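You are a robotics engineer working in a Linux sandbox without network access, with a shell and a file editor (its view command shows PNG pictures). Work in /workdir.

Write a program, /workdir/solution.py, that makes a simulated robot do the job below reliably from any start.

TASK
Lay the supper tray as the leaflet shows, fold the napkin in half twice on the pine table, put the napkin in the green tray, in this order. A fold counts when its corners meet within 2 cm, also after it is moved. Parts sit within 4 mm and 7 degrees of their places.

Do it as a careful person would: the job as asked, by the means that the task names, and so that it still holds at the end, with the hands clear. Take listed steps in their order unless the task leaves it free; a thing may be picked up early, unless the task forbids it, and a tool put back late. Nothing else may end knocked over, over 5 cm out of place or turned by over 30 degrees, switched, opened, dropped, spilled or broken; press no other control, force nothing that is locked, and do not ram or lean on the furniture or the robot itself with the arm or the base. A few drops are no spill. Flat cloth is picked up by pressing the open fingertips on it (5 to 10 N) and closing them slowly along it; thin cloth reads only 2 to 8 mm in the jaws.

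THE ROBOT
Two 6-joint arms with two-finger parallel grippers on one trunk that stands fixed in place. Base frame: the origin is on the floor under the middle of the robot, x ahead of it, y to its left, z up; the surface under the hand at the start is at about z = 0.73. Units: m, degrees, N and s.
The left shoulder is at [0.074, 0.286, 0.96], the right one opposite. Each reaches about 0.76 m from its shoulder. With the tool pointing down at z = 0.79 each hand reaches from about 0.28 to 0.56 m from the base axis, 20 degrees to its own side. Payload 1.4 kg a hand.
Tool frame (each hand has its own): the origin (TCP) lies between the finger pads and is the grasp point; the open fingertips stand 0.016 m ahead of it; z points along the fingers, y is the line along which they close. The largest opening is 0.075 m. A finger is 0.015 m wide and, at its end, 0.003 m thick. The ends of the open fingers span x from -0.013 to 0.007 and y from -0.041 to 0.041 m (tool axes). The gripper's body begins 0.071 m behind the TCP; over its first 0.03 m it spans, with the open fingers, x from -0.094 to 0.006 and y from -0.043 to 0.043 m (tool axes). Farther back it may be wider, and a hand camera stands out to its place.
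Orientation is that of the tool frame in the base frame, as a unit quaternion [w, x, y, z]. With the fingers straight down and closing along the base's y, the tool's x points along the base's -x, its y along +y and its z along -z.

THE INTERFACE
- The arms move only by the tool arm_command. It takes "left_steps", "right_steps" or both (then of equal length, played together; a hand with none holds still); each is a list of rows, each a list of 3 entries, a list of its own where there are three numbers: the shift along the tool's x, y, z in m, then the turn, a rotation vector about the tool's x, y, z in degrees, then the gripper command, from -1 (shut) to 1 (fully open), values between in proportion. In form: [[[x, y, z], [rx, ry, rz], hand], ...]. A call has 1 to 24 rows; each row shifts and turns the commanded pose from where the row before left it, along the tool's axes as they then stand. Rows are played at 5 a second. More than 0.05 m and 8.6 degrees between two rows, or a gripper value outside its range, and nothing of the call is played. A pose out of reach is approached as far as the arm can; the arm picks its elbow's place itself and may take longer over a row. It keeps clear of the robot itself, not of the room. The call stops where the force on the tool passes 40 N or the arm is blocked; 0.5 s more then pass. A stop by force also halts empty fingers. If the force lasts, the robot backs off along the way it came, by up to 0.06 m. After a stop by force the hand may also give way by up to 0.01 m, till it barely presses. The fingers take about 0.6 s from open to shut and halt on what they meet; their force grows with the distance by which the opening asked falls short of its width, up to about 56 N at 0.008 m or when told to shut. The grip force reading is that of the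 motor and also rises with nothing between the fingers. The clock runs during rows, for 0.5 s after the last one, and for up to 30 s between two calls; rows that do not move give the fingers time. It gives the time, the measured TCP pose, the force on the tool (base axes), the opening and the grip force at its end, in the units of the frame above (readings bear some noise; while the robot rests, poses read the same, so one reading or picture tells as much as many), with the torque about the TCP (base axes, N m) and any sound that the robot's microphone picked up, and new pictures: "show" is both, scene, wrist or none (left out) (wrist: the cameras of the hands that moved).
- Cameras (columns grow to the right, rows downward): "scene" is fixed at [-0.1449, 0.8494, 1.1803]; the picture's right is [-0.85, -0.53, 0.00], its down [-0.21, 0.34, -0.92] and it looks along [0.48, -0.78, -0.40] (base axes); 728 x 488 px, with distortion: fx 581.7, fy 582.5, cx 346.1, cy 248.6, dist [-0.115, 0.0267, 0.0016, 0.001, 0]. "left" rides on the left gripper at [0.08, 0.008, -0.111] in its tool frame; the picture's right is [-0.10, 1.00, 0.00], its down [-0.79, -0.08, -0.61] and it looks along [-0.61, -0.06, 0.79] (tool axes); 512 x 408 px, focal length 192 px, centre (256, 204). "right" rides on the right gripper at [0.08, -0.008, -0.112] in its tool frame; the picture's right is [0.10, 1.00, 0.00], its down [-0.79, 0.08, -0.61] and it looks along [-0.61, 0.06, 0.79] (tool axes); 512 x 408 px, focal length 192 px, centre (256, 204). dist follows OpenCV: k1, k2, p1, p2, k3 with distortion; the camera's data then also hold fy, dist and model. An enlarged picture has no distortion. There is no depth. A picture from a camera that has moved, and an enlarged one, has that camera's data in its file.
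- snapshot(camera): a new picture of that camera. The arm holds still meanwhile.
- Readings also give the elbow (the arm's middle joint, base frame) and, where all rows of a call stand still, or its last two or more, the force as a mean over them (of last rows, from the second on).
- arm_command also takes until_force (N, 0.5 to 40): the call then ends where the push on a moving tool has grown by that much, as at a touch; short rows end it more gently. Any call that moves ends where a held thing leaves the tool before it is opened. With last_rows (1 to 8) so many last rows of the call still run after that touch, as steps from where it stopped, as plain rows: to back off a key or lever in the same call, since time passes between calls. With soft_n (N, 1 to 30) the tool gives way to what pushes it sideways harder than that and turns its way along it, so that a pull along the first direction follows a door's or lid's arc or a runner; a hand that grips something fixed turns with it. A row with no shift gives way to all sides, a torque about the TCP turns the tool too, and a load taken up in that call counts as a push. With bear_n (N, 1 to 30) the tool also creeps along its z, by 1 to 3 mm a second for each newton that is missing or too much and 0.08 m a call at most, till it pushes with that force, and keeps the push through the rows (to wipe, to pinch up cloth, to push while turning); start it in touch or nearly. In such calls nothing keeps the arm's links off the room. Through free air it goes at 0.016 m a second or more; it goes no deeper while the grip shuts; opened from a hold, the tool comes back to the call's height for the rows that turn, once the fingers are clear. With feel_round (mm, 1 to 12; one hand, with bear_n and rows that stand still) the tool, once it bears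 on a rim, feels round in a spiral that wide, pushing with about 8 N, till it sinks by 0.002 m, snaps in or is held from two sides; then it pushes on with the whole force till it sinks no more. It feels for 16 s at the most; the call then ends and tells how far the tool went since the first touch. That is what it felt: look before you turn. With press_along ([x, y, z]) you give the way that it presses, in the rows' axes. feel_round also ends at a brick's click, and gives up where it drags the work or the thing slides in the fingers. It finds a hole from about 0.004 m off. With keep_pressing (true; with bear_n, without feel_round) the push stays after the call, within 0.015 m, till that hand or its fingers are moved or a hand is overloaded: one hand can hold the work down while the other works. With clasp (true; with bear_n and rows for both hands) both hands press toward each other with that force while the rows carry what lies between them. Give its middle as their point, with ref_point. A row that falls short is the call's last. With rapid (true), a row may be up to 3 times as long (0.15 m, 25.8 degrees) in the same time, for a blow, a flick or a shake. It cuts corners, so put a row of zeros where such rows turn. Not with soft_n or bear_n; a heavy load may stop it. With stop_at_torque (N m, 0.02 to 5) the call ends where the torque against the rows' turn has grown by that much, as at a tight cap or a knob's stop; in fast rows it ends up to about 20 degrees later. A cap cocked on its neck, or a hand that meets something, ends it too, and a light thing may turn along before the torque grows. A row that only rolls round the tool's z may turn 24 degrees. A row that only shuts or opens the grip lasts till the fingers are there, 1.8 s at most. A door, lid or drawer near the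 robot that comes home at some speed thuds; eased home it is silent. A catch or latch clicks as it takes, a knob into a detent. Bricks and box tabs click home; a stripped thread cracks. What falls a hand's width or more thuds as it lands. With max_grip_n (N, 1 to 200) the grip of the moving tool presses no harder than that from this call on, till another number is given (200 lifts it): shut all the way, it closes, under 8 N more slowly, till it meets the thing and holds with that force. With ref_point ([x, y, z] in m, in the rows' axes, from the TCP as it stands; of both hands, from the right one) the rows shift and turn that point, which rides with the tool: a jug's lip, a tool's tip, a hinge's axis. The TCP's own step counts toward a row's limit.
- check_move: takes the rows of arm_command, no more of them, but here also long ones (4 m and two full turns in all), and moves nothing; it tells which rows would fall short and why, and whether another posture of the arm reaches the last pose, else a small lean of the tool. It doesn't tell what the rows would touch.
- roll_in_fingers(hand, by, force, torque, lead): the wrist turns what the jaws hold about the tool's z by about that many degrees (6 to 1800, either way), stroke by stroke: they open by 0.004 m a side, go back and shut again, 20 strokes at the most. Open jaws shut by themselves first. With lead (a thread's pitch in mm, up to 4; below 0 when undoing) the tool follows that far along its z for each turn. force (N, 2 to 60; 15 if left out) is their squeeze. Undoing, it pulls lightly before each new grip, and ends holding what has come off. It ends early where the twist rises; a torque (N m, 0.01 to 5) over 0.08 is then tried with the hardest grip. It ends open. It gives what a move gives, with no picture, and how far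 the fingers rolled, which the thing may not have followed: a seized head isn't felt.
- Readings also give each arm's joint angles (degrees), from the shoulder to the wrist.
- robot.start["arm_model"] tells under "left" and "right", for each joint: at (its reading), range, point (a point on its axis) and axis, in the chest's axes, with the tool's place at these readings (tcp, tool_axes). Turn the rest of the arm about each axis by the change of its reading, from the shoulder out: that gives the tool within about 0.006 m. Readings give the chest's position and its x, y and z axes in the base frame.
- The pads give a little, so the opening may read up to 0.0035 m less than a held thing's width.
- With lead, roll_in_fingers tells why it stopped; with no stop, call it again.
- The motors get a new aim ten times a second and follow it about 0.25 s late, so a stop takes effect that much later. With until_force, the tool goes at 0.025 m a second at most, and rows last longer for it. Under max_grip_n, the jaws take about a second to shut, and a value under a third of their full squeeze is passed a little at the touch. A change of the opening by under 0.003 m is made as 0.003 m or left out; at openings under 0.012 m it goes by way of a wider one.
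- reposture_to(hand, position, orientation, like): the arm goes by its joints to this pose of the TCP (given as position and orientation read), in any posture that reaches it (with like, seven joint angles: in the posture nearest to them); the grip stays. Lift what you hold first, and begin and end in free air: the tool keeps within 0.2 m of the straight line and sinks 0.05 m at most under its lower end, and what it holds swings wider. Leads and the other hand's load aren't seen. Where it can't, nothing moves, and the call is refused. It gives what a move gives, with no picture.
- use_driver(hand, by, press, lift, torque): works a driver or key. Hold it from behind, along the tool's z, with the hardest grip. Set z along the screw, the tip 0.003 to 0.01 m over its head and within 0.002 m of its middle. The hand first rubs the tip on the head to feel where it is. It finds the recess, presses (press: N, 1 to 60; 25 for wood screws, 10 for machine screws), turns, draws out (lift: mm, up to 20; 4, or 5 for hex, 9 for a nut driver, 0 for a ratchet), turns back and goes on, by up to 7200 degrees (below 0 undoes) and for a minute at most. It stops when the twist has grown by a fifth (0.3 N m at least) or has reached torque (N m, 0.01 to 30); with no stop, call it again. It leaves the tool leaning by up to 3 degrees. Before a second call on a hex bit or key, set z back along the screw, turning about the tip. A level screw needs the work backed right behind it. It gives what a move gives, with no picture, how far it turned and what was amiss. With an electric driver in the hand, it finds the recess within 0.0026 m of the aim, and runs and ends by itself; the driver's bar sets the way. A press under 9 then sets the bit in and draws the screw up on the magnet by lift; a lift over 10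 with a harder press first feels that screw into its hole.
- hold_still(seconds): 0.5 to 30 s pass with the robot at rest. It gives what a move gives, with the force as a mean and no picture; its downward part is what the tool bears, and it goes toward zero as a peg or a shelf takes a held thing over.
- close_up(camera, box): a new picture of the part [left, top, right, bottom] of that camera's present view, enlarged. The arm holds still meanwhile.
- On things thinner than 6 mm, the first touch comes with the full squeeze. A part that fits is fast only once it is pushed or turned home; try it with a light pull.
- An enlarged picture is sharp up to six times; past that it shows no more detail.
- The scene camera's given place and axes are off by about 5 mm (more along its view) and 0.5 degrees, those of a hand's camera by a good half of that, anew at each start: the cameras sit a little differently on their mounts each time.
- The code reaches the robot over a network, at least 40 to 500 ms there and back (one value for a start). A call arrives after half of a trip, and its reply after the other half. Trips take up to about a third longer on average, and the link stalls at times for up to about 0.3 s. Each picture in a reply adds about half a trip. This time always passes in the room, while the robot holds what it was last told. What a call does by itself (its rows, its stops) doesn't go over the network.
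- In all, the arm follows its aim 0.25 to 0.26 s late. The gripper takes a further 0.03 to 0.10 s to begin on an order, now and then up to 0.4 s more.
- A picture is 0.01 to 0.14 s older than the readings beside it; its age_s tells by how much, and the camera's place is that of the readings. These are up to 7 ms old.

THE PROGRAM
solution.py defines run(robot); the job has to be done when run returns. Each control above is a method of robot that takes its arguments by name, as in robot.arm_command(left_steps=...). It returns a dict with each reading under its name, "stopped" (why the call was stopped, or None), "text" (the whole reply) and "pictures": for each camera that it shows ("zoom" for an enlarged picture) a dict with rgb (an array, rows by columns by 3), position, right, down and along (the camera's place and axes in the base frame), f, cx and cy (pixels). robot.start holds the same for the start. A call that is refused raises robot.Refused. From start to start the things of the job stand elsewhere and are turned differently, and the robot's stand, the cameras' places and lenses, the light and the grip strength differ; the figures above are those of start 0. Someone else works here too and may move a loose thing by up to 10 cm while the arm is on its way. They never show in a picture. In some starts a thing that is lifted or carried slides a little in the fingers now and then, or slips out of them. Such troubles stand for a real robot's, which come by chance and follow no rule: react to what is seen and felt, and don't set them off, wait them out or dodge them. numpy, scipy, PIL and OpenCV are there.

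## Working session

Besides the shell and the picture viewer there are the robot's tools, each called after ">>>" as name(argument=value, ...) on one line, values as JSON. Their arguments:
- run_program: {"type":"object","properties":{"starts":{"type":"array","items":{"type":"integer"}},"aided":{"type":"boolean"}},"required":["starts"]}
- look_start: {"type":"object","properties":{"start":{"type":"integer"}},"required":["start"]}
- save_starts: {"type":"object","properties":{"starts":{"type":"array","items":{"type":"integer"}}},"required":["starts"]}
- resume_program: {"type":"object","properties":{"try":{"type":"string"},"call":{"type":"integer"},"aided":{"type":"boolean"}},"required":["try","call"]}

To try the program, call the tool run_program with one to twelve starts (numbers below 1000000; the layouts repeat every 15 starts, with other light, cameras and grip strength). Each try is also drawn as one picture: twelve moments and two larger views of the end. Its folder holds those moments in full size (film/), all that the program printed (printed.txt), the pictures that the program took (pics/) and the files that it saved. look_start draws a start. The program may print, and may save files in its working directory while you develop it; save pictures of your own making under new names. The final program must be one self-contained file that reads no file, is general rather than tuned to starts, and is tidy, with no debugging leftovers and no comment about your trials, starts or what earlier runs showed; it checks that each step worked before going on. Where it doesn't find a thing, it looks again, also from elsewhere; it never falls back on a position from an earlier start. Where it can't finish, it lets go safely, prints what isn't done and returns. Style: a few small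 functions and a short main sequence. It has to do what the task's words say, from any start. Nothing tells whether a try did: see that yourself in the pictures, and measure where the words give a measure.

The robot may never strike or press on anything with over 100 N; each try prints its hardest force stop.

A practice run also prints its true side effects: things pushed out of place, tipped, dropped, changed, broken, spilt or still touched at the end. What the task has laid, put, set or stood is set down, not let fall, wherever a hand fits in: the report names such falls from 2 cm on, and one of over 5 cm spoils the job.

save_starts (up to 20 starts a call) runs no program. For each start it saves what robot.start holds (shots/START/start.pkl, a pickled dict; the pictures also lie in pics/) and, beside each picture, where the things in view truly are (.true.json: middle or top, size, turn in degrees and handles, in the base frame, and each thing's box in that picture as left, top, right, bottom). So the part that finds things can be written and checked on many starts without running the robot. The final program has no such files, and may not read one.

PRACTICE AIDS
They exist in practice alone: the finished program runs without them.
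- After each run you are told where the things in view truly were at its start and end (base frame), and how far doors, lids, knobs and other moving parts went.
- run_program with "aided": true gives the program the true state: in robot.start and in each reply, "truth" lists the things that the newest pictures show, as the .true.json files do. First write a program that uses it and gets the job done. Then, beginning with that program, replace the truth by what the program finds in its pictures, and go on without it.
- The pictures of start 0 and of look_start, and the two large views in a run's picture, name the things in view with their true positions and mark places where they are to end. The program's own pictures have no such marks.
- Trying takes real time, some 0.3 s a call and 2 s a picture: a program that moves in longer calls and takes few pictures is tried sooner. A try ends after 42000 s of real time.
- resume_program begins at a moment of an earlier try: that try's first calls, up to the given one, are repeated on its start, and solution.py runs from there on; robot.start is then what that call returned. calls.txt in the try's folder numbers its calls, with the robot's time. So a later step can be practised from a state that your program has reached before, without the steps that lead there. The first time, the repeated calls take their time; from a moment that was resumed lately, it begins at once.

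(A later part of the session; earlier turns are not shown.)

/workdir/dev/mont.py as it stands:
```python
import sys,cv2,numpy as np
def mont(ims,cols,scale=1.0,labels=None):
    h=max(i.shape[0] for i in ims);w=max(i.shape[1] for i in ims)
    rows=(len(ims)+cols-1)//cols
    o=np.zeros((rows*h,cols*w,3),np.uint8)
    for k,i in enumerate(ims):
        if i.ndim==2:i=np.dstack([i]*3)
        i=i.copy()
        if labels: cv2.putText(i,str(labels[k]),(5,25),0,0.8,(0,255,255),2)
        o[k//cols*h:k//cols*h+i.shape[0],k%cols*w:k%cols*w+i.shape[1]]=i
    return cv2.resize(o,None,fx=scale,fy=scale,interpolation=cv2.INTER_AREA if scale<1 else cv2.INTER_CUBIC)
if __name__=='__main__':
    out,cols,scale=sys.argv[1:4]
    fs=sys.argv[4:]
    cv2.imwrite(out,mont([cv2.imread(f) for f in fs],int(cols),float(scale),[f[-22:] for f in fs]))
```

```bash
cd /workdir; cat src/a_base.py src/b_models.py src/d_moving.py
```

```text
"""Lay the supper tray, fold the napkin twice and put it in the green tray.

The arms' readings are several degrees off, so each picture of a known thing
also refines a model of each arm's errors. All poses are 4 x 4 matrices in the
base frame, and are true poses unless they are called readings.
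"""
import functools
import itertools
from collections import namedtuple

import cv2
import numpy as np
from scipy import ndimage, signal
from scipy.spatial.transform import Rotation

TABLE = 0.73
HANDS = ("left", "right")
WIDE = 0.075    # largest opening of the jaws
TIP = 0.016     # how far the fingertips stand ahead of the TCP
UP = np.array([0.0, 0.0, 1.0])


class Failed(Exception):
    """A step of the job could not be done."""


# ---------------------------------------------------------------- geometry

def unit(v):
    return v / np.maximum(np.linalg.norm(v, axis=-1, keepdims=True), 1e-12)


def turn(rotvec):
    return cv2.Rodrigues(np.array(rotvec, float))[0]


def turn_of(rotation):
    return Rotation.from_matrix(rotation).as_rotvec()


def pose(position=(0, 0, 0), rotation=np.eye(3)):
    result = np.eye(4)
    result[:3, :3], result[:3, 3] = rotation, position
    return result


def flat_pose(x, y, z=TABLE, yaw=0.0):
    return pose((x, y, z), turn(UP * np.radians(yaw)))


def yaw_of(direction):
    return np.degrees(np.arctan2(direction[1], direction[0]))


def level(frame):
    return flat_pose(*frame[:3, 3], yaw_of(frame[:3, 0]))


def lean_of(frame):
    return np.degrees(np.arccos(np.clip(frame[2, 2], -1, 1)))


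def apply(frame, points):
    return np.asarray(points) @ frame[:3, :3].T + frame[:3, 3]


def shifted(frame, by):
    return pose(frame[:3, 3] + by, frame[:3, :3])


def difference(a, b):
    """The shift and the turn, in base axes, that lead from pose a to pose b."""
    return np.r_[b[:3, 3] - a[:3, 3], turn_of(b[:3, :3] @ a[:3, :3].T)]


def advanced(frame, by):
    return pose(frame[:3, 3] + by[:3], turn(by[3:]) @ frame[:3, :3])


def pointing(yaw, tilt=0.0, roll=0.0):
    """Tool axes with the fingers leaning from straight down: by tilt toward yaw, by roll to the left of it."""
    return Rotation.from_euler("ZXY", [yaw, roll, 180 - tilt], degrees=True).as_matrix()


def tips_at(point, rotation):
    return pose(point - TIP * rotation[:, 2], rotation)


def circle(radius, count=48):
    angles = np.linspace(0, 2 * np.pi, count, endpoint=False)
    return radius * np.c_[np.cos(angles), np.sin(angles), np.zeros(count)]


class Chain:
    """Kinematics of one arm; joint angles are in radians."""

    def __init__(self, model, chest):
        self.used = [j for j, axis in enumerate(model["axis"]) if any(axis)]
        self.axes = unit(np.array(model["axis"])[self.used])
        self.points = np.array(model["point"])[self.used] + chest
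        self.home = np.radians(model["at"])[self.used]
        self.limits = np.radians(model["range"])[self.used]
        self.tool = pose(model["tcp"] + chest, turn(turn_of(np.transpose(model["tool_axes"]))))

    def forward(self, joints):
        """The tool's pose and its Jacobian."""
        frame, axes, points = np.eye(4), [], []
        for axis, point, angle in zip(self.axes, self.points, joints - self.home):
            axes.append(frame[:3, :3] @ axis)
            points.append(apply(frame, point))
            rotation = turn(axis * angle)
            frame = frame @ pose(point - rotation @ point, rotation)
        frame = frame @ self.tool
        return frame, np.c_[np.cross(axes, frame[:3, 3] - points), axes].T

    def inverse(self, target, joints):
        """Joint angles that come nearest to the target, and the distance left over."""
        for _ in range(25):
            frame, jacobian = self.forward(joints)
            error = difference(frame, target)
            if np.abs(error).max() < 2e-5:
                break
            step = jacobian.T @ np.linalg.solve(jacobian @ jacobian.T + 1e-5 * np.eye(6), error)
            joints = joints + step * min(1.0, 0.5 / np.abs(step).max())
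            joints[2] = max(joints[2], 0.02)
        return joints, np.linalg.norm(error)


class Estimate:
    """A Kalman filter over named groups of unknowns."""

    def __init__(self):
        self.mean, self.cov, self.slots = np.zeros(0), np.zeros((0, 0)), {}

    def reset(self, name, mean, sigma):
        if name not in self.slots:
            self.slots[name] = len(self.mean) + np.arange(len(sigma))
            self.mean = np.pad(self.mean, (0, len(sigma)))
            self.cov = np.pad(self.cov, (0, len(sigma)))
        self.fade(name, 0.0, sigma)
        self.mean[self.slots[name]] = mean

    def fade(self, name, kept, sigma):
        """Keep only a share of a group, and add new uncertainty to it."""
        slot = self.slots[name]
        self.mean[slot] *= kept
        self.cov[slot] *= kept
        self.cov[:, slot] *= kept
        self.cov[slot, slot] += np.square(sigma)

    def get(self, name, mean=None):
        return (self.mean if mean is None else mean)[self.slots[name]]

    def put(self, name, frame, sigma):
        self.reset(name, np.r_[frame[:3, 3], turn_of(frame[:3, :3])], sigma)

    def where(self, name, mean=None):
        values = self.get(name, mean)
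        return pose(values[:3], turn(values[3:]))

    def solve(self, residuals, names, mean, outlier):
        """A robust Gauss-Newton step from mean; the result is not yet taken over."""
        errors = residuals(mean)
        jacobian = np.zeros((len(errors), len(mean)))
        for i in np.concatenate([self.slots[name] for name in names]):
            nudged = mean.copy()
            nudged[i] += 1e-6
            jacobian[:, i] = (residuals(nudged) - errors) / 1e-6
        prior, step = np.linalg.inv(self.cov), np.zeros(len(mean))
        for scale in outlier * np.array([4, 2, 1, 1, 1]):
            weighted = jacobian.T / (1 + ((errors + jacobian @ step) / scale) ** 2) ** 2
            cov = np.linalg.inv(prior + weighted @ jacobian)
            step = cov @ (prior @ (self.mean - mean) - weighted @ errors)
        return mean + step, (cov + cov.T) / 2

    def update(self, residuals, names, outlier):
        self.mean, self.cov = self.solve(residuals, names, self.mean, outlier)


# ---------------------------------------------------------------- what things look like

# An outline is the outermost of some rows of points, one under the other. Its colour falls off in
# the level direction outward. With top_only it is used only where the topmost row is outermost.
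Edge = namedtuple("Edge", "rows outward colour top_only")

CONTRAST = {
    "red": lambda r, g, b: r - 1.6 * g + 0.45 * b,
    "gold": lambda r, g, b: g - 0.6 * b,
    "green": lambda r, g, b: (1.5 * g - r - 0.5 * b) * 160 / (g + 60),
    "navy": lambda r, g, b: b - r,
    "white": lambda r, g, b: np.minimum(r, b),
}


def round_edge(profile, colour, top_only=False, centre=(0, 0), sense=1):
    rows = np.array([circle(radius) + [*centre, z] for radius, z in profile])
    return Edge(rows, sense * circle(1.0), colour, top_only)


def straight_edges(corners, heights, colour, trim, top_only=False):
    """The sides of an anticlockwise polygon, without its corners."""
    corners, edges = np.pad(corners, ((0, 0), (0, 1))), []
    for a, b in zip(corners, np.roll(corners, -1, axis=0)):
        along, count = unit(b - a), max(6, int(np.linalg.norm(b - a) / 0.008))
        rows = np.array([np.linspace(a + trim * along, b - trim * along, count) + z * UP for z in heights])
        edges.append(Edge(rows, np.tile(np.cross(along, UP), (count, 1)), colour, top_only))
    return edges


def rectangle(x, y):
    return np.array([(x, y), (-x, y), (-x, -y), (x, -y)])


TRAY_HALF, TRAY_FLOOR, REST_TOP = (0.085, 0.1375), 0.005, 0.0195
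GREEN_HALF, GREEN_FLOOR, GREEN_RIM = 0.105, 0.005, 0.030
STAND_HALF, STAND_TOP = (0.035, 0.071), 0.0135
STICK_HALF, STICK_THICK = 0.105, 0.007
NAPKIN = 0.322

# Radius and height of the rim, and of the shoulder and the foot below it.
Vessel = namedtuple("Vessel", "radius height below colour ring")
VESSELS = {
    "rice bowl": Vessel(0.0497, 0.0545, [(0.043, 0.023), (0.0243, 0)], "white", 0.0285),
    "relish dish": Vessel(0.0287, 0.0265, [(0.0273, 0.013), (0.0183, 0)], "green", 0.0225),
    "tea cup": Vessel(0.0267, 0.0575, [(0.0255, 0.013), (0.0203, 0)], "navy", 0.0245),
}
STICKS = ("first chopstick", "second chopstick")

# The leaflet's steps, as places in the tray's frame: x away from the diner, y to the diner's left.
PLACES = {
    "rice bowl": (0.0225, 0.078, TRAY_FLOOR),
    "relish dish": (0.030, -0.018, TRAY_FLOOR),
    "tea cup": (0.030, -0.094, TRAY_FLOOR),
    "first chopstick": (-0.062, 0, REST_TOP + STICK_THICK / 2),
    "second chopstick": (-0.050, 0, REST_TOP + STICK_THICK / 2),
}
# The jaws' opening before a thing is taken, while it is held, and to let it go.
OPENINGS = {"rice bowl": (0.03, 0.005, 0.02), "relish dish": (WIDE, 0.057, 0.068),
            "tea cup": (WIDE, 0.053, 0.066), **dict.fromkeys(STICKS, (0.018, 0.006, 0.0095))}

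STICK_SIDES = straight_edges([(0.0024, STICK_HALF), (-0.0024, STICK_HALF), (-0.0035, -STICK_HALF),
                              (0.0035, -STICK_HALF)], (0.003, -0.003), "white", 0.001)
BODIES = {**{name: np.concatenate(round_edge([v[:2], *v.below], v.colour).rows) for name, v in VESSELS.items()},
          **dict.fromkeys(STICKS, np.concatenate([side.rows[0] for side in STICK_SIDES]))}
EDGES = {
    **{name: [round_edge([v[:2], *v.below], v.colour)] for name, v in VESSELS.items()},
    "tea cup": [round_edge([(0.0267, 0.0575), (0.0255, 0.013)], "navy", True),
                round_edge([(0.0235, 0.0575)], "navy", sense=-1)],
    **dict.fromkeys(STICKS, STICK_SIDES + 4 * [STICK_SIDES[2]]),    # the thick end counts as much as a side
    "tray": straight_edges(rectangle(*TRAY_HALF), (0.012, 0.003), "red", 0.016)
    + [round_edge([(v.ring + sense * 0.002, z) for z in (0.009, TRAY_FLOOR)], "gold", True, PLACES[name][:2], sense)
       for name, v in VESSELS.items() for sense in (1, -1)],
    "green tray": straight_edges(rectangle(GREEN_HALF, GREEN_HALF), (GREEN_RIM, 0), "green", 0.02, True),
}
# On bare wood the dish is known by its rim alone, as its glossy wall mirrors the wood.
ON_WOOD = {**EDGES, "relish dish": [round_edge([VESSELS["relish dish"][:2]], "green")]}

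# Convex pieces of the gripper in the tool's frame; a finger's y counts from its inner face.
FINGER = [
    [(0.006, 0, TIP), (0.006, 0.003, TIP), (-0.009, 0, TIP), (-0.009, 0.003, TIP),
     (0.006, 0, -0.056), (0.006, 0.022, -0.056), (-0.05, 0, -0.056), (-0.05, 0.022, -0.056)],
    [(-0.009, 0, TIP), (-0.094, 0, -0.05), (-0.094, 0.008, -0.056), (0, 0, -0.056), (0, 0.02, -0.056)],
]
PALM = list(itertools.product((-0.09, 0.006), (-0.05, 0.05), (-0.056, -0.1)))
WRIST = [list(itertools.product((0.0, 0.1), (-0.025, 0.025), (-0.1, -0.135))),
         list(itertools.product((-0.09, 0.0), (-0.045, 0.045), (-0.1, -0.2)))]
FINGER_END = np.array([(0.005, 0.0077, -0.012), (0.006, 0.0027, 0.015), (0.006, 0.0002, TIP),
                       (-0.008, 0.0002, TIP), (-0.02, 0.0002, 0.004)])


def gripper_pieces(opening):
    return [(np.array(piece) + [0, opening / 2, 0]) * [1, side, 1]
            for piece in FINGER for side in (1, -1)] + [np.array(PALM)]


# ---------------------------------------------------------------- moving

PLAY = np.radians(0.45)    # how far a joint at rest may lag behind its command


def row(begin, end, opening):
    step = np.linalg.inv(begin) @ end
    return [step[:3, 3].tolist(), np.degrees(turn_of(step[:3, :3])).tolist(),
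            float(np.clip(2 * opening / WIDE - 1, -1, 1))]


def allowed(arm, path, opening):
    """Whether the arm can pass through these poses, with a little to spare toward the robot's body."""
    if min(map(arm.room, path)) < 1:
        return False
    readings = [arm.aim] + [arm.reading_for(shifted(target, (-0.005, 0, 0))) for target in path]
    steps = [row(a, b, opening) for a, b in zip(readings, readings[1:])]
    return "fall short" not in arm.robot.check_move(**{arm.hand + "_steps": steps})["text"]


def play(rows, **options):
    """Send each arm's rows of (reading, opening); the reply to the last call."""
    for first in range(0, max(map(len, rows.values())), 24):
        steps = {}
        for arm, own in rows.items():
            for reading, arm.asked in own[first:first + 24]:
                steps.setdefault(arm.hand + "_steps", []).append(row(arm.aim, reading, arm.asked))
                arm.aim = reading
        reply = arm.robot.arm_command(**steps, **options)
        reply["stopped"] = reply["stopped"] or next((key for key in reply if "out of reach" in key), None)
        for arm in rows:
            arm.read(reply)
            jacobian = arm.chain.forward(arm.joints)[1]
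            lag = np.clip(np.linalg.pinv(jacobian) @ difference(arm.reading, arm.aim), -PLAY, PLAY)
            arm.aim = arm.reading if reply["stopped"] else advanced(arm.reading, jacobian @ lag)
        if reply["stopped"]:
            break
    return reply


def move(paths, step=0.03, opening=None, **options):
    """Lead each arm through its poses, the arms in step with each other; the opening is for the last leg."""
    rows, stations = {arm: [(arm.aim, None)] for arm in paths}, list(zip(*paths.values()))
    for targets in stations:
        if min(arm.room(target) for arm, target in zip(paths, targets)) < 0:
            raise Failed("a pose is out of reach")
        legs = {arm: (rows[arm][-1][0], difference(rows[arm][-1][0], arm.reading_for(target)))
                for arm, target in zip(paths, targets)}
        count = 1 + int(max(max(np.linalg.norm(way[:3]) / step, np.linalg.norm(way[3:]) / 0.14)
                            for _, way in legs.values()))
        for arm, (begin, way) in legs.items():
            jaws = opening if opening is not None and targets is stations[-1] else arm.asked
            rows[arm] += [(advanced(begin, way * (i + 1) / count), jaws) for i in range(count)]
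    reply = play({arm: own[1:] for arm, own in rows.items()}, **options)
    if reply["stopped"] and "until_force" not in options:
        raise Failed(f"a move was stopped: {reply['stopped']}")
    return reply


def grip(arms, opening, count=1, **options):
    return play({arm: [(arm.aim, value) for value in np.linspace(arm.asked, opening, count + 1)[1:]]
                 for arm in arms}, **options)


def steer(targets):
    """A short move, reckoned from where the hands have got to, which makes up for the joints' friction."""
    errors = {arm: difference(arm.tool(), target) for arm, target in targets.items()}
    count = 1 + int(max(np.linalg.norm(error * [1, 1, 1, 0.1, 0.1, 0.1]) for error in errors.values()) / 0.007)
    reply = play({arm: [(advanced(arm.aim, error * (i + 1) / count), arm.asked) for i in range(count)]
                  for arm, error in errors.items()})
    TRACE("steer", *[np.round(difference(t, a.tool())[:3] * 1e3, 1) for a, t in targets.items()])  # DEV
    if reply["stopped"]:
        raise Failed(f"a move was stopped: {reply['stopped']}")


def glance(arm, around=None):
    """A new picture from this hand: all of its view, or enlarged to just hold the points."""
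    if around is None:
        return View(arm, arm.robot.snapshot(camera=arm.hand)["pictures"][arm.hand])
    lens = arm.robot.start["pictures"][arm.hand]
    size = np.array(lens["rgb"].shape[1::-1])
    local = apply(np.linalg.inv(arm.tool() @ arm.camera_in_tool()), around)
    pixels = lens["f"] * local[:, :2] / np.maximum(local[:, 2:], 1e-3) + [lens["cx"], lens["cy"]]
    low = np.clip(pixels.min(axis=0), 0, size - 64)
    box = np.r_[low, np.clip(pixels.max(axis=0), low + 64, size)]
    return View(arm, arm.robot.close_up(camera=arm.hand, box=[int(v) for v in box])["pictures"]["zoom"])
```

```bash
cd /workdir; cat src/c_seeing.py src/e_survey.py
```

```text
# ---------------------------------------------------------------- seeing

class Arm:
    """One arm with the estimate of its errors."""

    # Joint offsets, shift of the base, shift of the tool, shift and turn of the camera.
    SIGMA = np.r_[np.radians([0.5, 1, 1, 4, 3, 4]), [0.02] * 3, [0.006] * 3, [0.003] * 3, [0.005] * 3]
    # What those leave unexplained; it changes as the joints move.
    SLACK = np.array([0.0012] * 3 + [0.004] * 3)

    def __init__(self, robot, hand, estimate):
        start = robot.start
        self.robot, self.hand, self.estimate, self.slack = robot, hand, estimate, hand + " slack"
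        self.chain = Chain(start["arm_model"][hand], np.array(start["chest position"]))
        self.joints = self.chain.home
        estimate.reset(hand, 0.0, self.SIGMA)
        estimate.reset(self.slack, 0.0, self.SLACK)
        self.read(start)
        self.aim, self.asked = self.reading, self.opening
        self.mount = np.linalg.inv(self.reading) @ camera_reading(start["pictures"][hand])
        self.anchor()

    def anchor(self):
        """Take in that the fingertips lie within some millimetres of their reading."""
        def residuals(mean):
            return (self.tool(mean=mean) - self.reading)[:3, 3] / 0.007
        self.estimate.update(residuals, [self.hand], 9)

    def read(self, reply):
        w, x, y, z = reply[self.hand + "_orientation"]
        self.opening = reply[self.hand + "_opening"]
        self.force = np.array(reply.get(self.hand + "_mean force", reply[self.hand + "_force"]))
        self.follow(pose(reply[self.hand + "_position"], Rotation.from_quat([x, y, z, w]).as_matrix()))

    def follow(self, reading):
        joints = self.chain.inverse(reading, self.joints)[0]
        kept = np.exp(-np.linalg.norm(joints - self.joints))
        self.estimate.fade(self.slack, kept, self.SLACK * np.sqrt(1 - kept ** 2))
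        self.reading, self.joints = reading, joints

    def tool(self, joints=None, mean=None):
        errors, slack = self.estimate.get(self.hand, mean), self.estimate.get(self.slack, mean)
        frame = self.chain.forward((self.joints if joints is None else joints) + errors[:6])[0]
        return pose(apply(frame, errors[9:12]) + errors[6:9] + slack[:3], turn(slack[3:]) @ frame[:3, :3])

    def camera_in_tool(self, mean=None):
        errors = self.estimate.get(self.hand, mean)
        return pose(self.mount[:3, 3] + errors[12:15], turn(errors[15:]) @ self.mount[:3, :3])

    def joints_for(self, target):
        """The joint readings at which the tool truly has this pose, and the distance left over."""
        errors, slack = self.estimate.get(self.hand), self.estimate.get(self.slack)
        rotation = turn(-slack[3:]) @ target[:3, :3]
        position = target[:3, 3] - slack[:3] - errors[6:9] - rotation @ errors[9:12]
        joints, miss = self.chain.inverse(pose(position, rotation), self.chain.home)
        return joints - errors[:6], miss

    def reading_for(self, target):
        joints = self.joints_for(target)[0]
        return self.chain.forward(joints)[0] @ np.linalg.inv(self.tool(joints)) @ target

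    def room(self, target):
        """Degrees left to the nearest joint limit, or to a stretched elbow; below 0 out of reach."""
        joints, miss = self.joints_for(target)
        low, high = self.chain.limits.T
        return -90.0 if miss > 1e-3 else np.degrees(min(*(joints - low), *(high - joints), joints[2] - 0.2))


def camera_reading(picture):
    axes = np.c_[picture["right"], picture["down"], picture["along"]]
    return pose(picture["position"], turn(turn_of(axes)))


class View:
    """A picture from a hand's camera. It is to be used before that hand moves on."""

    def __init__(self, arm, picture):
        arm.follow(camera_reading(picture) @ np.linalg.inv(arm.mount))
        self.arm, self.f, self.centre = arm, picture["f"], np.array([picture["cx"], picture["cy"]]) - 0.5
        self.rgb = cv2.GaussianBlur(picture["rgb"].astype(np.float32), (0, 0), 0.7)

    def camera(self, mean=None):
        return self.arm.tool(mean=mean) @ self.arm.camera_in_tool(mean)

    def pixels(self, points, camera=None):
        local = apply(np.linalg.inv(self.camera() if camera is None else camera), points)
        return self.f * local[..., :2] / np.maximum(local[..., 2:], 1e-3) + self.centre

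    def on_plane(self, pixels, z):
        camera = self.camera()
        rays = np.c_[(pixels - self.centre) / self.f, np.ones(len(pixels))] @ camera[:3, :3].T
        return camera[:3, 3] + rays * (z - camera[2, 3]) / np.minimum(rays[:, 2:], -1e-3)

    def open_pixels(self):
        """1 where the hand's own gripper doesn't hide the room."""
        mask = np.ones(self.rgb.shape[:2], np.float32)
        for piece in gripper_pieces(self.arm.opening):
            outline = cv2.convexHull(np.int32(self.pixels(piece, self.arm.camera_in_tool()).round()))
            cv2.fillConvexPoly(mask, outline, 0)
            cv2.polylines(mask, [outline], True, 0, int(self.f / 50))
        return mask

    def colours(self):
        """Masks of the colours that tell the things apart."""
        r, g, b = np.moveaxis(np.log(self.rgb + 6), -1, 0)
        warm, tint = g - b, r - 1.45 * g + 0.45 * b
        lit = self.rgb.max(axis=2) > 35
        woody = lit & (np.abs(tint) < 0.13) & (warm > 0.25)
        wood = np.median(warm[woody]) if woody.mean() > 0.05 else 0.42
        blue = lit & (warm < wood - 0.55) & (tint < -0.25)
        return {
            "red": lit & (tint > 0.25),
            "brown": (tint > 0.14) & (warm > 0.1),
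            "green": lit & (tint < -0.16) & (warm > -0.04),
            "blue": blue,
            "navy": (warm < wood - 0.48) & ~ndimage.binary_dilation(blue, iterations=4),
            "wood": woody & (warm > wood - 0.14),
            "white": (np.abs(tint) < 0.1) & (warm > -0.1) & (warm < wood - 0.2) & (self.rgb[..., 1] > 70),
        }


def sample(image, pixels):
    pixels = np.float32(np.clip(pixels, -9999, 9999))
    return cv2.remap(np.float32(image), pixels[..., 0], pixels[..., 1], cv2.INTER_LINEAR)


def find_edge(view, edge, frame, camera, reach, clear):
    """Search across an edge for its step in colour: its points in view, their pixels, normals, success."""
    eye = apply(np.linalg.inv(frame), camera[:3, 3])
    outermost = np.arctan2(np.sum((edge.rows - eye) * edge.outward, axis=2), eye[2] - edge.rows[..., 2]).argmax(axis=0)
    rows = np.arange(len(outermost))
    points = edge.rows[outermost, rows]
    pixels = view.pixels(apply(frame, points), camera)
    along = unit(view.pixels(apply(frame, points + 1e-4 * np.cross(UP, edge.outward)), camera) - pixels)
    normals = along[:, ::-1] * [-1, 1]
    scale = view.f / np.linalg.norm(points - eye, axis=1)
    offsets = np.outer(np.maximum(reach * scale, 2.5), np.linspace(-1.25, 1.25, 51))
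    lines = pixels[:, None] + offsets[..., None] * normals[:, None]
    profile = np.mean([sample(view.rgb, lines + aside * along[:, None]) for aside in (-1.5, 0, 1.5)], axis=0)
    spacing = np.median(offsets[:, 1] - offsets[:, 0])
    blur = max(1.0, 0.8 / spacing)
    drop = -ndimage.gaussian_filter1d(CONTRAST[edge.colour](*np.moveaxis(profile, -1, 0)), blur, order=1)
    drop *= 2.5 * blur / (profile.mean(axis=(1, 2))[:, None] + 20)
    best = 4 + np.argmax((drop * np.exp(-np.linspace(-1, 1, 51) ** 2))[:, 4:-4], axis=1)
    found = (drop[rows, best] > 0.04) & (best > 4) & (best < 46)
    free = sample(clear, lines) > 0.99
    seen = free[:, 20:31].all(axis=1) & ~(edge.top_only & (outermost > 0))
    found &= free[rows, best - 4] & free[rows, best + 4]
    return [a[seen] for a in (points, lines[rows, best], normals / np.hypot(1, 0.0008 * scale)[:, None], found)]


def fit(view, name, reach=0.005, least=0.55, mean=None, edges=EDGES):
    """Lay a thing's edges on the picture; if enough of them match, update its pose and the arm's errors."""
    estimate, clear = view.arm.estimate, view.open_pixels()
    for other in VESSELS.keys() & estimate.slots.keys() - {name}:
        outline = view.pixels(apply(estimate.where(other), BODIES[other]))
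        if np.abs(outline).max() < 1e4:
            cv2.fillConvexPoly(clear, cv2.convexHull(np.int32(outline)), 0)
    mean = estimate.mean if mean is None else mean

    def residuals(values):
        expected = view.pixels(apply(estimate.where(name, values), points[found]), view.camera(values))
        return np.sum((expected - pixels[found]) * normals[found], axis=1)

    for width in [*np.geomspace(reach, 0.0015, 2 + int(reach / 0.004)), 0.0015]:
        parts = [find_edge(view, edge, estimate.where(name, mean), view.camera(mean), width, clear)
                 for edge in edges[name]]
        points, pixels, normals, found = map(np.concatenate, zip(*parts))
        if found.sum() < 12:
            return False
        mean, cov = estimate.solve(residuals, [view.arm.hand, view.arm.slack, name], mean, max(0.8, width / 0.003))
    matched = np.sum(np.abs(residuals(mean)) < 1.0)
    TRACE("fit", view, name, mean, points, pixels, found, matched, residuals(mean))  # DEV
    if matched < max(12, least * len(found)):
        return False
    estimate.mean, estimate.cov = mean, cov
    return True


def fit_fingers(view):
    """Correct the camera's place on the hand by where the ends of the open fingers show."""
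    arm = view.arm
    ends = [(FINGER_END + [0, arm.opening / 2, 0]) * [1, side, 1] for side in (1, -1)]
    slopes = np.gradient(cv2.GaussianBlur(np.log(view.rgb + 10), (0, 0), view.f / 400), axis=(1, 0))
    shifts = np.array(list(itertools.product(np.linspace(-0.07, 0.07, 85) * view.f, repeat=2)))
    seen = []
    for end in ends:
        corners = view.pixels(end, arm.camera_in_tool())
        outline = np.concatenate([np.linspace(a, b, count, endpoint=False)
                                  for a, b, count in zip(corners, corners[1:], (24, 4, 12, 12))])
        along, lines = unit(np.diff(outline, axis=0)), outline[:-1] + shifts[:, None]
        step = sample(slopes[0], lines) * along[:, 1:] - sample(slopes[1], lines) * along[:, :1]
        seen.append(corners[2] + shifts[np.sqrt(np.linalg.norm(step, axis=2)).sum(axis=1).argmax()])

    def residuals(mean):
        expected = view.pixels([end[2] for end in ends], arm.camera_in_tool(mean))
        return np.ravel(expected - seen) / (0.003 * view.f)

    arm.estimate.update(residuals, [arm.hand], 6)
    TRACE("fingers", np.round(residuals(arm.estimate.mean), 1))  # DEV


# The table seen from above, as a grid of cells.
CELL = 0.002
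GRID = np.stack(np.meshgrid(np.arange(0.1, 0.9, CELL), np.arange(-0.7, 0.6, CELL), indexing="ij"), axis=-1)


def from_above(view, z=TABLE):
    """The colour masks laid on the level plane at z; under "seen", where the view reaches."""
    pixels = view.pixels(np.dstack([GRID, np.full(GRID.shape[:2], z)]))
    seen = sample(view.open_pixels(), pixels) > 0.99
    masks = {name: seen & (sample(mask, pixels) > 0.5) for name, mask in view.colours().items()}
    return {"seen": seen, "rgb": sample(view.rgb, pixels), **masks}


def stencil(outlines, yaw, margin):
    """Grid masks of some convex outlines turned by yaw, and of a band round them."""
    size = int((np.linalg.norm(np.concatenate(outlines), axis=1).max() + margin) / CELL) + 2
    inside = np.zeros((2 * size + 1, 2 * size + 1), np.uint8)
    for outline in outlines:
        cells = outline[:, :2] @ flat_pose(0, 0, 0, yaw)[:2, :2].T / CELL + size
        cv2.fillConvexPoly(inside, np.int32(cells[:, ::-1].round()), 1)
    distance = cv2.distanceTransform(1 - inside, cv2.DIST_L2, 3) * CELL
    return np.float32(inside), np.float32((distance > 0.4 * margin) & (distance < margin))


def best_match(mask, around, seen, outlines, yaws=(0,), margin=0.02):
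    """Where the outlines are filled by one mask and surrounded by the other: (score, x, y, yaw)."""
    def share(image, kernel):
        total, visible = (cv2.filter2D(np.float32(a), -1, kernel, borderType=cv2.BORDER_CONSTANT)
                          for a in (image & seen, seen))
        return total / np.maximum(visible, 0.6 * kernel.sum())

    matches = []
    for yaw in yaws:
        inside, band = stencil(outlines, yaw, margin)
        score = share(mask, inside) * share(around, band)
        score = cv2.GaussianBlur(score, (0, 0), 2)
        cell = np.unravel_index(score.argmax(), score.shape)
        matches.append((score[cell], *GRID[cell], yaw))
    return max(matches)


# ---------------------------------------------------------------- looking round

# Poses (x, y, z, yaw, tilt, roll) of the left and the right hand, well above all that stands on the table.
LOOKOUTS = [
    ((0.33, 0.28, 0.93, 0, -5, 0), (0.30, -0.28, 0.93, 0, -5, 0)),
    ((0.38, 0.28, 0.90, 70, 5, 0), (0.36, -0.20, 0.88, -75, 10, 0)),
    ((0.35, -0.08, 0.90, -5, -5, -20), (0.45, -0.32, 0.93, 0, 0, 0)),
    ((0.40, 0.28, 0.88, -75, 15, 0), (0.38, -0.30, 0.88, 70, 15, 0)),
]
TRAYS = {"tray": ("red", TRAY_HALF, 0.008), "green tray": ("green", (GREEN_HALF, GREEN_HALF), 0.02)}


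def lookout(x, y, z, *angles):
    return pose((x, y, z), pointing(*angles))


def find_tray(view, name, known):
    """Search the whole view for one of the trays; if its place is known, this tells the arm's errors."""
    estimate, (colour, half, height) = view.arm.estimate, TRAYS[name]
    masks = from_above(view, TABLE + height)
    score, x, y, yaw = best_match(masks[colour], ~masks[colour], masks["seen"], [rectangle(*half)], range(-40, 45, 8))
    TRACE("find", name, np.round([score, x, y, yaw], 3))  # DEV
    if score < 0.5:
        return False
    if not known:
        estimate.put(name, flat_pose(x, y, TABLE, yaw), [0.05, 0.05, 1e-4, 1e-4, 1e-4, 0.2])
    middle = view.pixels((x, y, TABLE))
    mean, _ = estimate.solve(lambda m: (view.pixels(estimate.get(name, m)[:3], view.camera(m)) - middle) / 4,
                             [view.arm.hand, name], estimate.mean, 99)
    return fit(view, name, 0.014 if known else 0.025, mean=mean)


def find_wall(view):
    """Where the table ends to the right of the tray, counted from the tray's middle."""
    estimate, masks = view.arm.estimate, from_above(view)
    x, y = estimate.get("tray")[:2]
    rows, ys = np.abs(GRID[:, 0, 0] - x - 0.15) < 0.2, GRID[0, :, 1]
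    bare = masks["wood"][rows].sum(axis=0) <= 0.25 * masks["seen"][rows].sum(axis=0)
    wall = ys[bare & (ys < y - TRAY_HALF[1] - 0.02)].max()
    TRACE("wall", wall - y)  # DEV
    return wall - y


def survey(arms):
    """Look at the trays from several sides, which finds them and tells the arms' errors."""
    reply, known, walls, views = arms[0].robot.start, set(), [], {arm: [] for arm in arms}
    for poses in [None] + LOOKOUTS:
        if poses:
            reply = move({arm: [lookout(*p)] for arm, p in zip(arms, poses)}, show="wrist")
        for arm, nearest in zip(arms[::-1], TRAYS):
            view = View(arm, reply["pictures"][arm.hand])
            views[arm].append(view)
            for name in dict.fromkeys([nearest, "tray"]):
                if (name == nearest or name in known) and find_tray(view, name, name in known):
                    known.add(name)
            if nearest == "tray" and "tray" in known:
                walls.append(find_wall(view))
    for arm in arms:
        view = View(arm, reply["pictures"][arm.hand])
        view.rgb = np.mean([v.rgb for v in views[arm]], axis=0)
        fit_fingers(view)
    if len(known) < len(TRAYS):
        raise Failed("the trays were not found")
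    arm.estimate.reset("wall", arm.estimate.get("tray")[1] + np.median(walls), [0.01])
```

```bash
cd /workdir; cat src/f_finding.py src/g_laying.py
```

```text
# ---------------------------------------------------------------- finding a way

HOVER = 0.05
CLEAR = TABLE + 0.11    # a hand at this height passes over all that stands on the table


def hand_points(opening):
    """Points all over the hand, in the tool's frame."""
    return np.concatenate([np.linspace(a, b, 5) for piece in gripper_pieces(opening) + WRIST
                           for a, b in itertools.combinations(np.array(piece), 2)])


def clearance(estimate, points, but=None):
    """How far the points stay from the wall and from the vessels."""
    gaps = [points[:, 1].min() - estimate.get("wall")[0]]
    for name in VESSELS.keys() & estimate.slots.keys() - {but}:
        x, y, z = (points - estimate.get(name)[:3]).T
        gaps.append(np.maximum(np.hypot(x, y) - VESSELS[name].radius, z - VESSELS[name].height).min())
    return min(gaps)


def plan_way(arm, begin, end, points, heights, load=None):
    """The lowest, and then the straightest, way on which these points of the tool pass the other things."""
    def gap(frame):
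        return clearance(arm.estimate, apply(frame, points), load)

    way = (end - begin)[:3, 3]
    halfway = arm.tool((arm.joints_for(begin)[0] + arm.joints_for(end)[0]) / 2)[:3, :3]
    asides = sorted(np.linspace(-0.12, 0.12, 13), key=abs)
    for height, aside, share in itertools.product(heights, asides, (0.5, 0.25, 0.75)):
        bend = pose(begin[:3, 3] + share * way + aside * unit(np.cross(UP, way)), halfway)
        if load:
            bend[:3, :3] = advanced(begin, share * difference(begin, end))[:3, :3]
        path = [shifted(frame, height * UP) for frame in (begin, bend, end)]
        needed = min(0.012, gap(path[0]) - 0.002, gap(path[2]) - 0.002)
        if all(gap(advanced(a, part * difference(a, b))) > needed for a, b in zip(path, path[1:])
               for part in np.linspace(0, 1, 9)) and allowed(arm, path, arm.opening):
            TRACE("way", height, share, round(aside, 2), round(needed, 3))  # DEV
            return path
    raise Failed("there is no free way for the hand")


def travel(arm, target, opening):
    """Take the empty hand up, across and down to a pose."""
    begin, end = (shifted(frame, max(0, CLEAR - frame[2, 3]) * UP) for frame in (arm.tool(), target))
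    path = plan_way(arm, begin, end, hand_points(max(opening, arm.opening)), (0, -0.02))
    move({arm: path + [target] * (not np.allclose(path[-1], target))}, opening=opening)


def overlook(arm, point, distance=0.32):
    """A pose from which the hand's camera has the point in the middle of its free view."""
    yaw = yaw_of(point - arm.chain.points[0])
    sight = arm.mount[:3, 3] + distance * np.array([-0.2, 0, 0.98])
    targets = [pose(point - pointing(yaw, tilt) @ sight, pointing(yaw, tilt)) for tilt in range(-10, 46, 5)]
    return max(targets, key=lambda target: min(arm.room(target), 25))


# ---------------------------------------------------------------- finding the tableware

# How uncertain the place and the lean of a thing are.
STANDING = [0.02, 0.02, 0.0005, 0.01, 0.01]
PERCHED = [0.01, 0.01, 0.003, 0.08, 0.08]
# Places to look at, in the tray's frame.
SEARCHED = [(0.17, 0, 0), (0.29, 0, 0), (0, 0.3, 0), (0.2, 0.15, 0), (0, 0.15, 0), (0, 0, 0)]


def place_of(estimate, name):
    return estimate.where("tray") @ pose(PLACES[name])


def spot_vessel(view, name):
    """The place with the best round rim of the right size and colour."""
    vessel = VESSELS[name]
    masks = from_above(view, TABLE + vessel.height)
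    dx, dy = np.gradient(cv2.GaussianBlur(np.log(masks["rgb"] + 10), (0, 0), 0.8), axis=(0, 1))
    grain = np.sum((dx + 1j * dy) ** 2, axis=2) / (np.sum(dx ** 2 + dy ** 2, axis=2) + 0.003) * masks["seen"]
    cells = np.add.outer(np.arange(-30, 31), 1j * np.arange(-30, 31)) * CELL
    ring = np.exp(-((np.abs(cells) - vessel.radius) / CELL) ** 2)
    roundness = signal.fftconvolve(grain, ring * np.exp(-2j * np.angle(cells)) / ring.sum(), "same").real
    colour, napkin = (cv2.GaussianBlur(np.float32(masks[key]), (0, 0), 0.7 * vessel.radius / CELL)
                      for key in (vessel.colour, "blue"))
    reached = np.linalg.norm(GRID - view.arm.chain.points[0, :2], axis=2) < 0.72
    score = roundness * np.minimum(colour / (0.1 if vessel.colour == "navy" else 0.3), 1) * (napkin < 0.2) * reached
    cell = np.unravel_index(score.argmax(), score.shape)
    TRACE("spot", name, round(score[cell], 2), round(colour[cell], 2), GRID[cell])  # DEV
    return flat_pose(*GRID[cell]) if score[cell] > 0.35 else None


def spot_stick(view, name):
    """The pose of the best pale line, other than the one that the other chopstick makes."""
    estimate, height = view.arm.estimate, TABLE + STAND_TOP + STICK_THICK / 2
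    masks = from_above(view, height)
    pale = np.log(masks["rgb"].min(axis=2) + 10)
    ridge = cv2.morphologyEx(pale, cv2.MORPH_TOPHAT, np.ones((7, 7))) > 0.16
    ridge &= ~ndimage.binary_closing(masks["blue"], iterations=5)
    for other in set(STICKS) & estimate.slots.keys() - {name}:
        local = np.abs((GRID - estimate.get(other)[:2]) @ estimate.where(other)[:2, :2])
        ridge &= (local[..., 0] > 0.007) | (local[..., 1] > STICK_HALF + 0.01)
    ground = masks["wood"] | masks["brown"] | masks["red"] | masks["blue"]
    score, x, y, yaw = best_match(ridge, ground, masks["seen"], [rectangle(0.002, STICK_HALF)], range(-50, 51, 2))
    TRACE("spot", name, np.round([score, x, y, yaw], 3))  # DEV
    return flat_pose(x, y, height, yaw) if score > 0.3 else None


def look(arm):
    """A new picture; the trays in it tell the arm's present errors."""
    view = glance(arm)
    view.trays = [name for name in TRAYS if fit(view, name, 0.006)]
    return view


def measure(arm, name, frame):
    """Find a thing close to where it is expected, in an enlarged picture."""
    over_tray = np.all(np.abs(apply(np.linalg.inv(arm.estimate.where("tray")), frame[:3, 3])[:2]) < np.add(TRAY_HALF, 0.02))
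    if name in VESSELS:
        arm.estimate.put(name, frame, (PERCHED if over_tray else STANDING) + [1e-4])
    else:
        arm.estimate.put(name, frame, [0.02, 0.02, 0.001, 0.015, 1e-4, 0.1])
    view = glance(arm, np.concatenate([apply(frame, BODIES[name]) + margin for margin in circle(0.015, 4)]))
    return fit(view, name, *((0.008, 0.6) if name in VESSELS else (0.005, 0.72)), edges=EDGES if over_tray else ON_WOOD)


def find(view, name):
    """Search the whole view for a piece of tableware."""
    frame = (spot_vessel if name in VESSELS else spot_stick)(view, name)
    return frame is not None and measure(view.arm, name, frame)


def search(arm, names):
    """Look where the things were seen last, and then from elsewhere, till they are found."""
    estimate, missing = arm.estimate, list(names)
    tray = estimate.where("tray")
    points = [estimate.get(name)[:3] for name in names if name in estimate.slots]
    for x, y, _ in points + list(apply(tray, SEARCHED if names[0] in VESSELS else SEARCHED[2:])):
        travel(arm, overlook(arm, np.array([max(x, 0.28), max(y, tray[1, 3] - 0.03), TABLE])), WIDE)
        view = look(arm)
        missing = [name for name in missing if not find(view, name)]
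        if not missing:
            return
    raise Failed(f"the {missing[0]} was not found")


# ---------------------------------------------------------------- laying the tray

def holds(name):
    """Ways to hold a thing, as the tilt and the tool's pose in the thing's frame."""
    if name in STICKS:
        return [(tilt, tips_at(np.array([0, -0.012 * side, -0.003]), pointing(90 * side, tilt)))
                for side in (1, -1) for tilt in (0, -10, 10, -20, 20)]
    vessel, tilts = VESSELS[name], (0, 10, 20, 30, 35, 40, 45, 50)
    if 2 * vessel.radius < WIDE:
        return [(tilt, pose((-0.002, 0, 0.7 * vessel.height + 0.006), pointing(0, tilt))) for tilt in tilts]
    return [(tilt, tips_at(np.array([0.0002 * tilt - 0.005, side * (vessel.radius - 0.005), vessel.height - 0.015]),
                           pointing(0, tilt, -11 * side))) for side in (1, -1) for tilt in tilts]


def plan_grip(arm, name, opening):
    """The tool's poses, in the thing's frame, to take it where it is and to put it on its place."""
    estimate, plans = arm.estimate, []
    # A vessel may be turned about its upright; a chopstick rolls about its length to suit the jaws.
    angles = np.arange(-135, 136, 15) if name in VESSELS else np.arange(0, 26, 5)
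    spins = [pose(rotation=turn(np.radians(angle) * np.eye(3)[2 if name in VESSELS else 1])) for angle in angles]
    ends = level(estimate.where(name)), place_of(estimate, name)
    hands = hand_points(opening), hand_points(OPENINGS[name][2])

    def cost(tool, hand):
        gap = clearance(estimate, apply(tool, hand), name)
        room = min(arm.room(tool), arm.room(shifted(tool, HOVER * UP))) if gap > 0.003 else -1
        return 0.01 / min(gap, 0.02) + 8 / min(room, 35) if room > 2 else np.inf

    @functools.cache
    def free(end, spin, hold):
        return allowed(arm, [ends[end] @ spins[spin] @ holds(name)[hold][1]], opening)

    turning = np.abs(np.subtract.outer(angles, angles)) / 300 if name in VESSELS else np.add.outer(angles, angles) / 30
    for k, (tilt, hold) in enumerate(holds(name)):
        costs = np.add.outer(*([cost(end @ spin @ hold, hand) for spin in spins] for end, hand in zip(ends, hands)))
        plans += [(costs[i, j] + turning[i, j] + abs(tilt) / 50, i, j, k)
                  for i, j in np.argwhere(np.isfinite(costs)) if abs(angles[i] - angles[j]) < 170]
    for _, i, j, k in sorted(plans):
        if free(0, i, k) and free(1, j, k):
            TRACE("plan", name, round(_, 2), "tilt", holds(name)[k][0], "spins", angles[i], angles[j])  # DEV
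            return spins[i] @ holds(name)[k][1], spins[j] @ holds(name)[k][1]
    raise Failed(f"the {name} can't be reached")


def holding(arm):
    return arm.asked < 0.001 < arm.opening


def pick_up(arm, name, hold, opening):
    """Close in on a thing, looking once more just before the fingers reach it, and take it."""
    estimate = arm.estimate

    def above(height):
        return shifted(level(estimate.where(name)) @ hold, height * UP)

    travel(arm, above(HOVER), opening)
    look(arm)
    for heights in ([0.03], [0.012, 0.0]):
        if not measure(arm, name, level(estimate.where(name))):
            raise Failed(f"the {name} is no longer there")
        for height in heights:
            steer({arm: above(height)})
    TRACE("picture", arm, name)  # DEV
    if np.linalg.norm(difference(arm.tool(), above(0))[:3]) > 0.006:
        raise Failed(f"the fingers did not get round the {name}")
    grip([arm], 0.0, 4, max_grip_n=30)
    if not holding(arm):
        raise Failed(f"the fingers missed the {name}")


def set_down(arm, name, hold):
    """Carry a thing to its place, see how it lies in the fingers, and lower it till it all but touches."""
    estimate = arm.estimate
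    points = np.r_[hand_points(arm.opening), apply(np.linalg.inv(hold), BODIES[name])]
    path = plan_way(arm, arm.tool(), place_of(estimate, name) @ hold, points, (0.026, 0.045, 0.08), name)
    move({arm: path[:1]}, step=0.008)
    move({arm: path[1:]}, step=0.02)
    for heights in ([0.02, 0.015], [0.011, 0.007, 0.004, 0.0015 if name in STICKS else 0]):
        look(arm)
        if measure(arm, name, arm.tool() @ np.linalg.inv(hold)):
            hold = np.linalg.inv(estimate.where(name)) @ arm.tool()
        TRACE("error", arm, name)  # DEV
        for height in heights:
            steer({arm: shifted(place_of(estimate, name) @ hold, height * UP)})
    TRACE("picture", arm, name)  # DEV
    grip([arm], OPENINGS[name][2], 2)
    steer({arm: shifted(arm.tool(), HOVER * UP)})


def let_go(arm):
    """Lower what the hand holds till it touches down, open the fingers and raise the hand."""
    if holding(arm):
        for _ in range(3):
            grip([arm], 0.0, 20, bear_n=3)
        grip([arm], min(WIDE, arm.opening + 0.012), 2)
    if arm.tool()[2, 3] < CLEAR:
        play({arm: [(shifted(arm.aim, height * UP), arm.asked) for height in np.linspace(0.01, 0.06, 6)]})


def in_place(estimate, name):
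    off = np.linalg.inv(place_of(estimate, name)) @ estimate.where(name)
    TRACE("off", name, np.round(off[:3, 3] * 1e3, 1), round(lean_of(off), 1))  # DEV
    if name in VESSELS:    # a vessel that stands level near its ring stands in it
        return np.linalg.norm(off[:3, 3]) < 0.005 and lean_of(off) < 3.5
    return np.linalg.norm(off[:2, 3]) < 0.0027 and abs(yaw_of(off[:3, 0])) < 4


def lay(arm, name):
    """Put a thing on its place, trying again till it is seen to sit there."""
    estimate, seen = arm.estimate, name in arm.estimate.slots
    for _ in range(6):
        if not seen:
            search(arm, [name])
        if in_place(estimate, name):
            return
        beside = name in STICKS and np.linalg.norm(difference(estimate.where(name), place_of(estimate, name))[:3]) < 0.04
        opening = OPENINGS[name][2 if beside else 0]
        try:
            take, put = plan_grip(arm, name, opening)
            pick_up(arm, name, take, opening)
            set_down(arm, name, put)
            look(arm)
            seen = measure(arm, name, place_of(estimate, name))
        except Failed as trouble:
            print(f"Trying the {name} again: {trouble}")
            let_go(arm)
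            seen = False
    raise Failed(f"the {name} is not in its place")


def lay_tray(arm):
    search(arm, list(VESSELS))
    for name in PLACES:
        lay(arm, name)
        TRACE("FINAL")  # DEV
        TRACE("error", arm, name)  # DEV
```

```bash
cd /workdir; cat dev/cs.py dev/near.py dev/show2.py dev/off.py; python3 dev/cs.py 019 'gather|pinched|FOLD1'
```

```text
# cs.py RUN tagregex : corners relative to c0 (mm)
import sys,glob,re,numpy as np
for d in sorted(glob.glob(f'/workdir/runs/{sys.argv[1]}_*')):
    print('==',d.split('start')[1],end=' ')
    for l in open(d+'/out.txt'):
        m=re.match(r'  napkin (\w+) (\[\[.*\]\]) (\S+)',l)
        if m and re.fullmatch(sys.argv[2],m[1]):
            C=(np.array(eval(m[2]))*1e3).round().astype(int); f=lambda v:'%d,%d'%tuple(v[:2])+(',z%d'%v[2] if abs(v[2])>4 else '')
            if abs(C[1,1]-C[0,1])<100: o=f'1:{f(C[1]-C[0])} 2:{f(C[2]-C[0])} 3:{f(C[3]-C[0])} MAX{max(np.linalg.norm(a-b) for a in C for b in C):.0f}'
            else: o=f'L{f(C[2]-C[1])} R{f(C[3]-C[0])}'
            print(f'{m[1]}[{o}'+(f' @{C[0,0]},{C[0,1]}' if len(sys.argv)>3 else '')+']',end=' ')
        elif re.match(r'LAY|HELD|asym|lean|tilt|NOTE|\S*Failed:|\w*Error',l) and len(sys.argv)<4: print(l.strip().replace(', ',' '),end='|')
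    print()
# near.py cols scale 'regex' back runs... : show pictures of calls just before matching lines
import re,subprocess,sys,glob
a=[]
for g in sys.argv[5:]:
  for d in sorted(glob.glob('/workdir/runs/'+g.replace('_','_start'))):
    L=open(d+'/out.txt').read().split('\n'); n=0; ns=[]
    for l in L:
        m=re.match(r'#(\d+)',l)
        if m: n=int(m.group(1))
        elif re.search(sys.argv[3],l): ns+=[f'{n-int(b.rstrip("lrs"))}{b[-1] if b[-1].isalpha() else ""}' for b in sys.argv[4].split(',')]
    if ns: a.append(d.split('/')[-1].replace('start','')+':'+','.join(ns))
subprocess.run(['python3','/workdir/dev/show2.py',*sys.argv[1:3]]+a)
import sys,pickle,cv2
from mont import mont
# show2.py cols scale run:i,j,a-b[cam] ...
ims=[];lab=[]
for a in sys.argv[3:]:
    run,idx=a.split(':'); log=pickle.load(open('/workdir/runs/'+run.replace('_','_start')+'/log.pkl','rb'))
    for t in idx.split(','):
        cam=t[-1] if t[-1].isalpha() else ''; t=t.rstrip('lrs'); lo,hi=(t.split('-')*2)[:2]
        for i in range(int(lo),min(int(hi)+1,len(log))):
            for c,p in (log[i][2].get('pictures') or {}).items():
                c=log[i][1].get('camera',c)
                if cam and c[0]!=cam: continue
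                im=p['rgb']; im=(cv2.imdecode(im,1) if im.ndim==1 else im)[...,::-1]
                f=min(512/im.shape[1],408/im.shape[0])
                if f<1: im=cv2.resize(im,None,fx=f,fy=f,interpolation=cv2.INTER_AREA)
                ims.append(im);lab.append(f'{run.split("_")[1]}:{i}{c[0]}')
cv2.imwrite('/workdir/dev/m1.jpg',mont(ims,int(sys.argv[1]),float(sys.argv[2]),lab))
"""offline helpers: exec the sources, draw fits"""
import glob,pickle,sys,time,json
from mont import mont
SHOWN=[];VERB=[True]
def TRACE(kind,*a):
    if kind=='fit':
        view,name,mean,points,pixels,found,matched,res=a
        TRACE.last=(name,len(found),int(found.sum()),int(matched),round(float(np.median(abs(res))),2))
        if VERB[0]: print('   fit',*TRACE.last)
        if not hasattr(view,'im'): view.im=cv2.resize(np.uint8(view.rgb[...,::-1]),None,fx=2,fy=2,interpolation=cv2.INTER_CUBIC); SHOWN.append(view.im)
        u=view.pixels(apply(view.arm.estimate.where(name,mean),points),view.camera(mean))
        for p,q,f in zip(u,pixels,found):
            cv2.circle(view.im,tuple(np.int32(p*2+1).tolist()),2 if view.f<250 else 5,(255,255,0) if f else (255,0,255),-1)
            if f: cv2.circle(view.im,tuple(np.int32(q*2+1).tolist()),1,(0,0,255),-1)
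    elif VERB[0]: print('  ',kind,*a)
for f in sorted(glob.glob('/workdir/src/*.py')): exec(compile(open(f).read(),f,'exec'))
np.set_printoptions(linewidth=200,suppress=True,precision=4)
A=np.array
def load(run):
    log=pickle.load(open('/workdir/runs/'+run+'/log.pkl','rb'))
    for l in log:
        for p in (l[2].get('pictures') or {}).values():
            if p['rgb'].ndim==1: p['rgb']=cv2.imdecode(p['rgb'],1)
    return log
def arm_str(a):
    e=a.estimate.get(a.hand); return ' '.join(str(np.round(v,1)) for v in(np.degrees(e[:6]),e[6:9]*1e3,e[9:12]*1e3,e[12:15]*1e3,np.degrees(e[15:])))
class Replay:
    class Refused(Exception): pass
    def __init__(s,log): s.log=log; s.i=0; s.start=log[0][2]
    def __getattr__(s,n):
        def f(**k):
            s.i+=1; assert s.log[s.i][0]==n,(s.i,n,s.log[s.i][0]); return s.log[s.i][2]
        return f
def at_call(log,i):
    """arms in the state before call i, then having read its reply"""
    e,st,extra=pickle.loads(log[i][3]); est=Estimate(); r=Replay(log); r.i=i; arms={h:Arm(r,h,est) for h in HANDS}; est.__dict__.update(e)
    for a,d in zip(arms.values(),st):
        a.__dict__.update(d)
        if a.hand+'_position' in log[i][2]: a.read(log[i][2])
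    return arms
def view_at(log,i,h=None):
    arms=at_call(log,i); h=log[i][1].get('camera',h); P=log[i][2]['pictures']
    return View(arms[h],P.get('zoom') or P[h])
def truth_at(log,i):
    T={}
    for l in log[:i+1]:
        st=[t for t in l[2].get('truth') or [] if t['name']=='long chopstick']
        if st: T['sticks']=st
        for t in l[2].get('truth') or []: T[t['name']]=t
    return T
== 30 LAY 0.056 10 0.02 0.045 5 0.0022 0.07 20 45|gather[L-285,12 R-284,13] HELD [1.8 1.8]|pinched[L-286,11 R-283,13] asym [9 0]|FOLD1[L0,5 R-3,7] tilt 10|HELD 2.8|lean 34|HELD 7.7|
== 37 LAY 0.06 14 0.024 0.045 10 0.0022 0.07 20 45|gather[L-306,8,z9 R-297,11] HELD [1.9 1.9]|pinched[L-287,9,z12 R-284,14] asym [29 3]|FOLD1[L-36,21 R-3,25] tilt 10|HELD 2.2|lean 34|HELD 8.9|
== 38 LAY 0.056 10 0.02 0.045 16 0.0022 0.06 0 35|gather[L-292,11 R-295,11] HELD [1.8 1.7]|pinched[L-233,27 R-289,27] asym [-13 -8]|FOLD1[L-14,25 R1,25] tilt 10|HELD 5.7|lean 10|HELD 4.7|
== 45 LAY 0.06 14 0.024 0.048 10 0.0035 0.06 35 35|gather[L-294,12 R-299,13] HELD [1.9 1.9]|pinched[L-251,17 R-285,25] asym [23 0]|FOLD1[L-14,17 R-3,19] tilt 10|HELD 2.1|lean 39|HELD 4.8|
== 50 LAY 0.06 10 0.02 0.045 10 0.003 0.065 30 45|gather[L-312,12 R-287,11] HELD [0.0 1.9]|<run_path>.Failed: empty|
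== 52 LAY 0.056 8 0.018 0.048 5 0.0035 0.07 35 55|gather[L-294,4,z9 R-291,8] HELD [1.8 1.8]|pinched[L-284,7,z11 R-282,14] asym [10 2]|FOLD1[L-1,9 R-12,28] tilt 15|HELD 2.1|lean 34|HELD 0.0|<run_path>.Failed: empty|
== 53 LAY 0.06 10 0.026 0.042 10 0.0035 0.07 10 55|gather[L-284,8 R-299,7] HELD [2.6 1.4]|pinched[L-263,23 R-285,25] asym [20 -6]|FOLD1[L-12,24 R1,26] tilt 10|HELD 1.7|HELD not both|HELD 6.8|lean 10|HELD 3.6|
== 60 LAY 0.062 18 0.024 0.045 16 0.0035 0.065 10 45|gather[L-282,19 R-265,19] HELD [2.2 2.2]|pinched[L-245,23 R-244,28] asym [18 -15]|FOLD1[L-2,7 R-3,10] tilt 10|HELD 2.2|lean 34|HELD 6.6|
```

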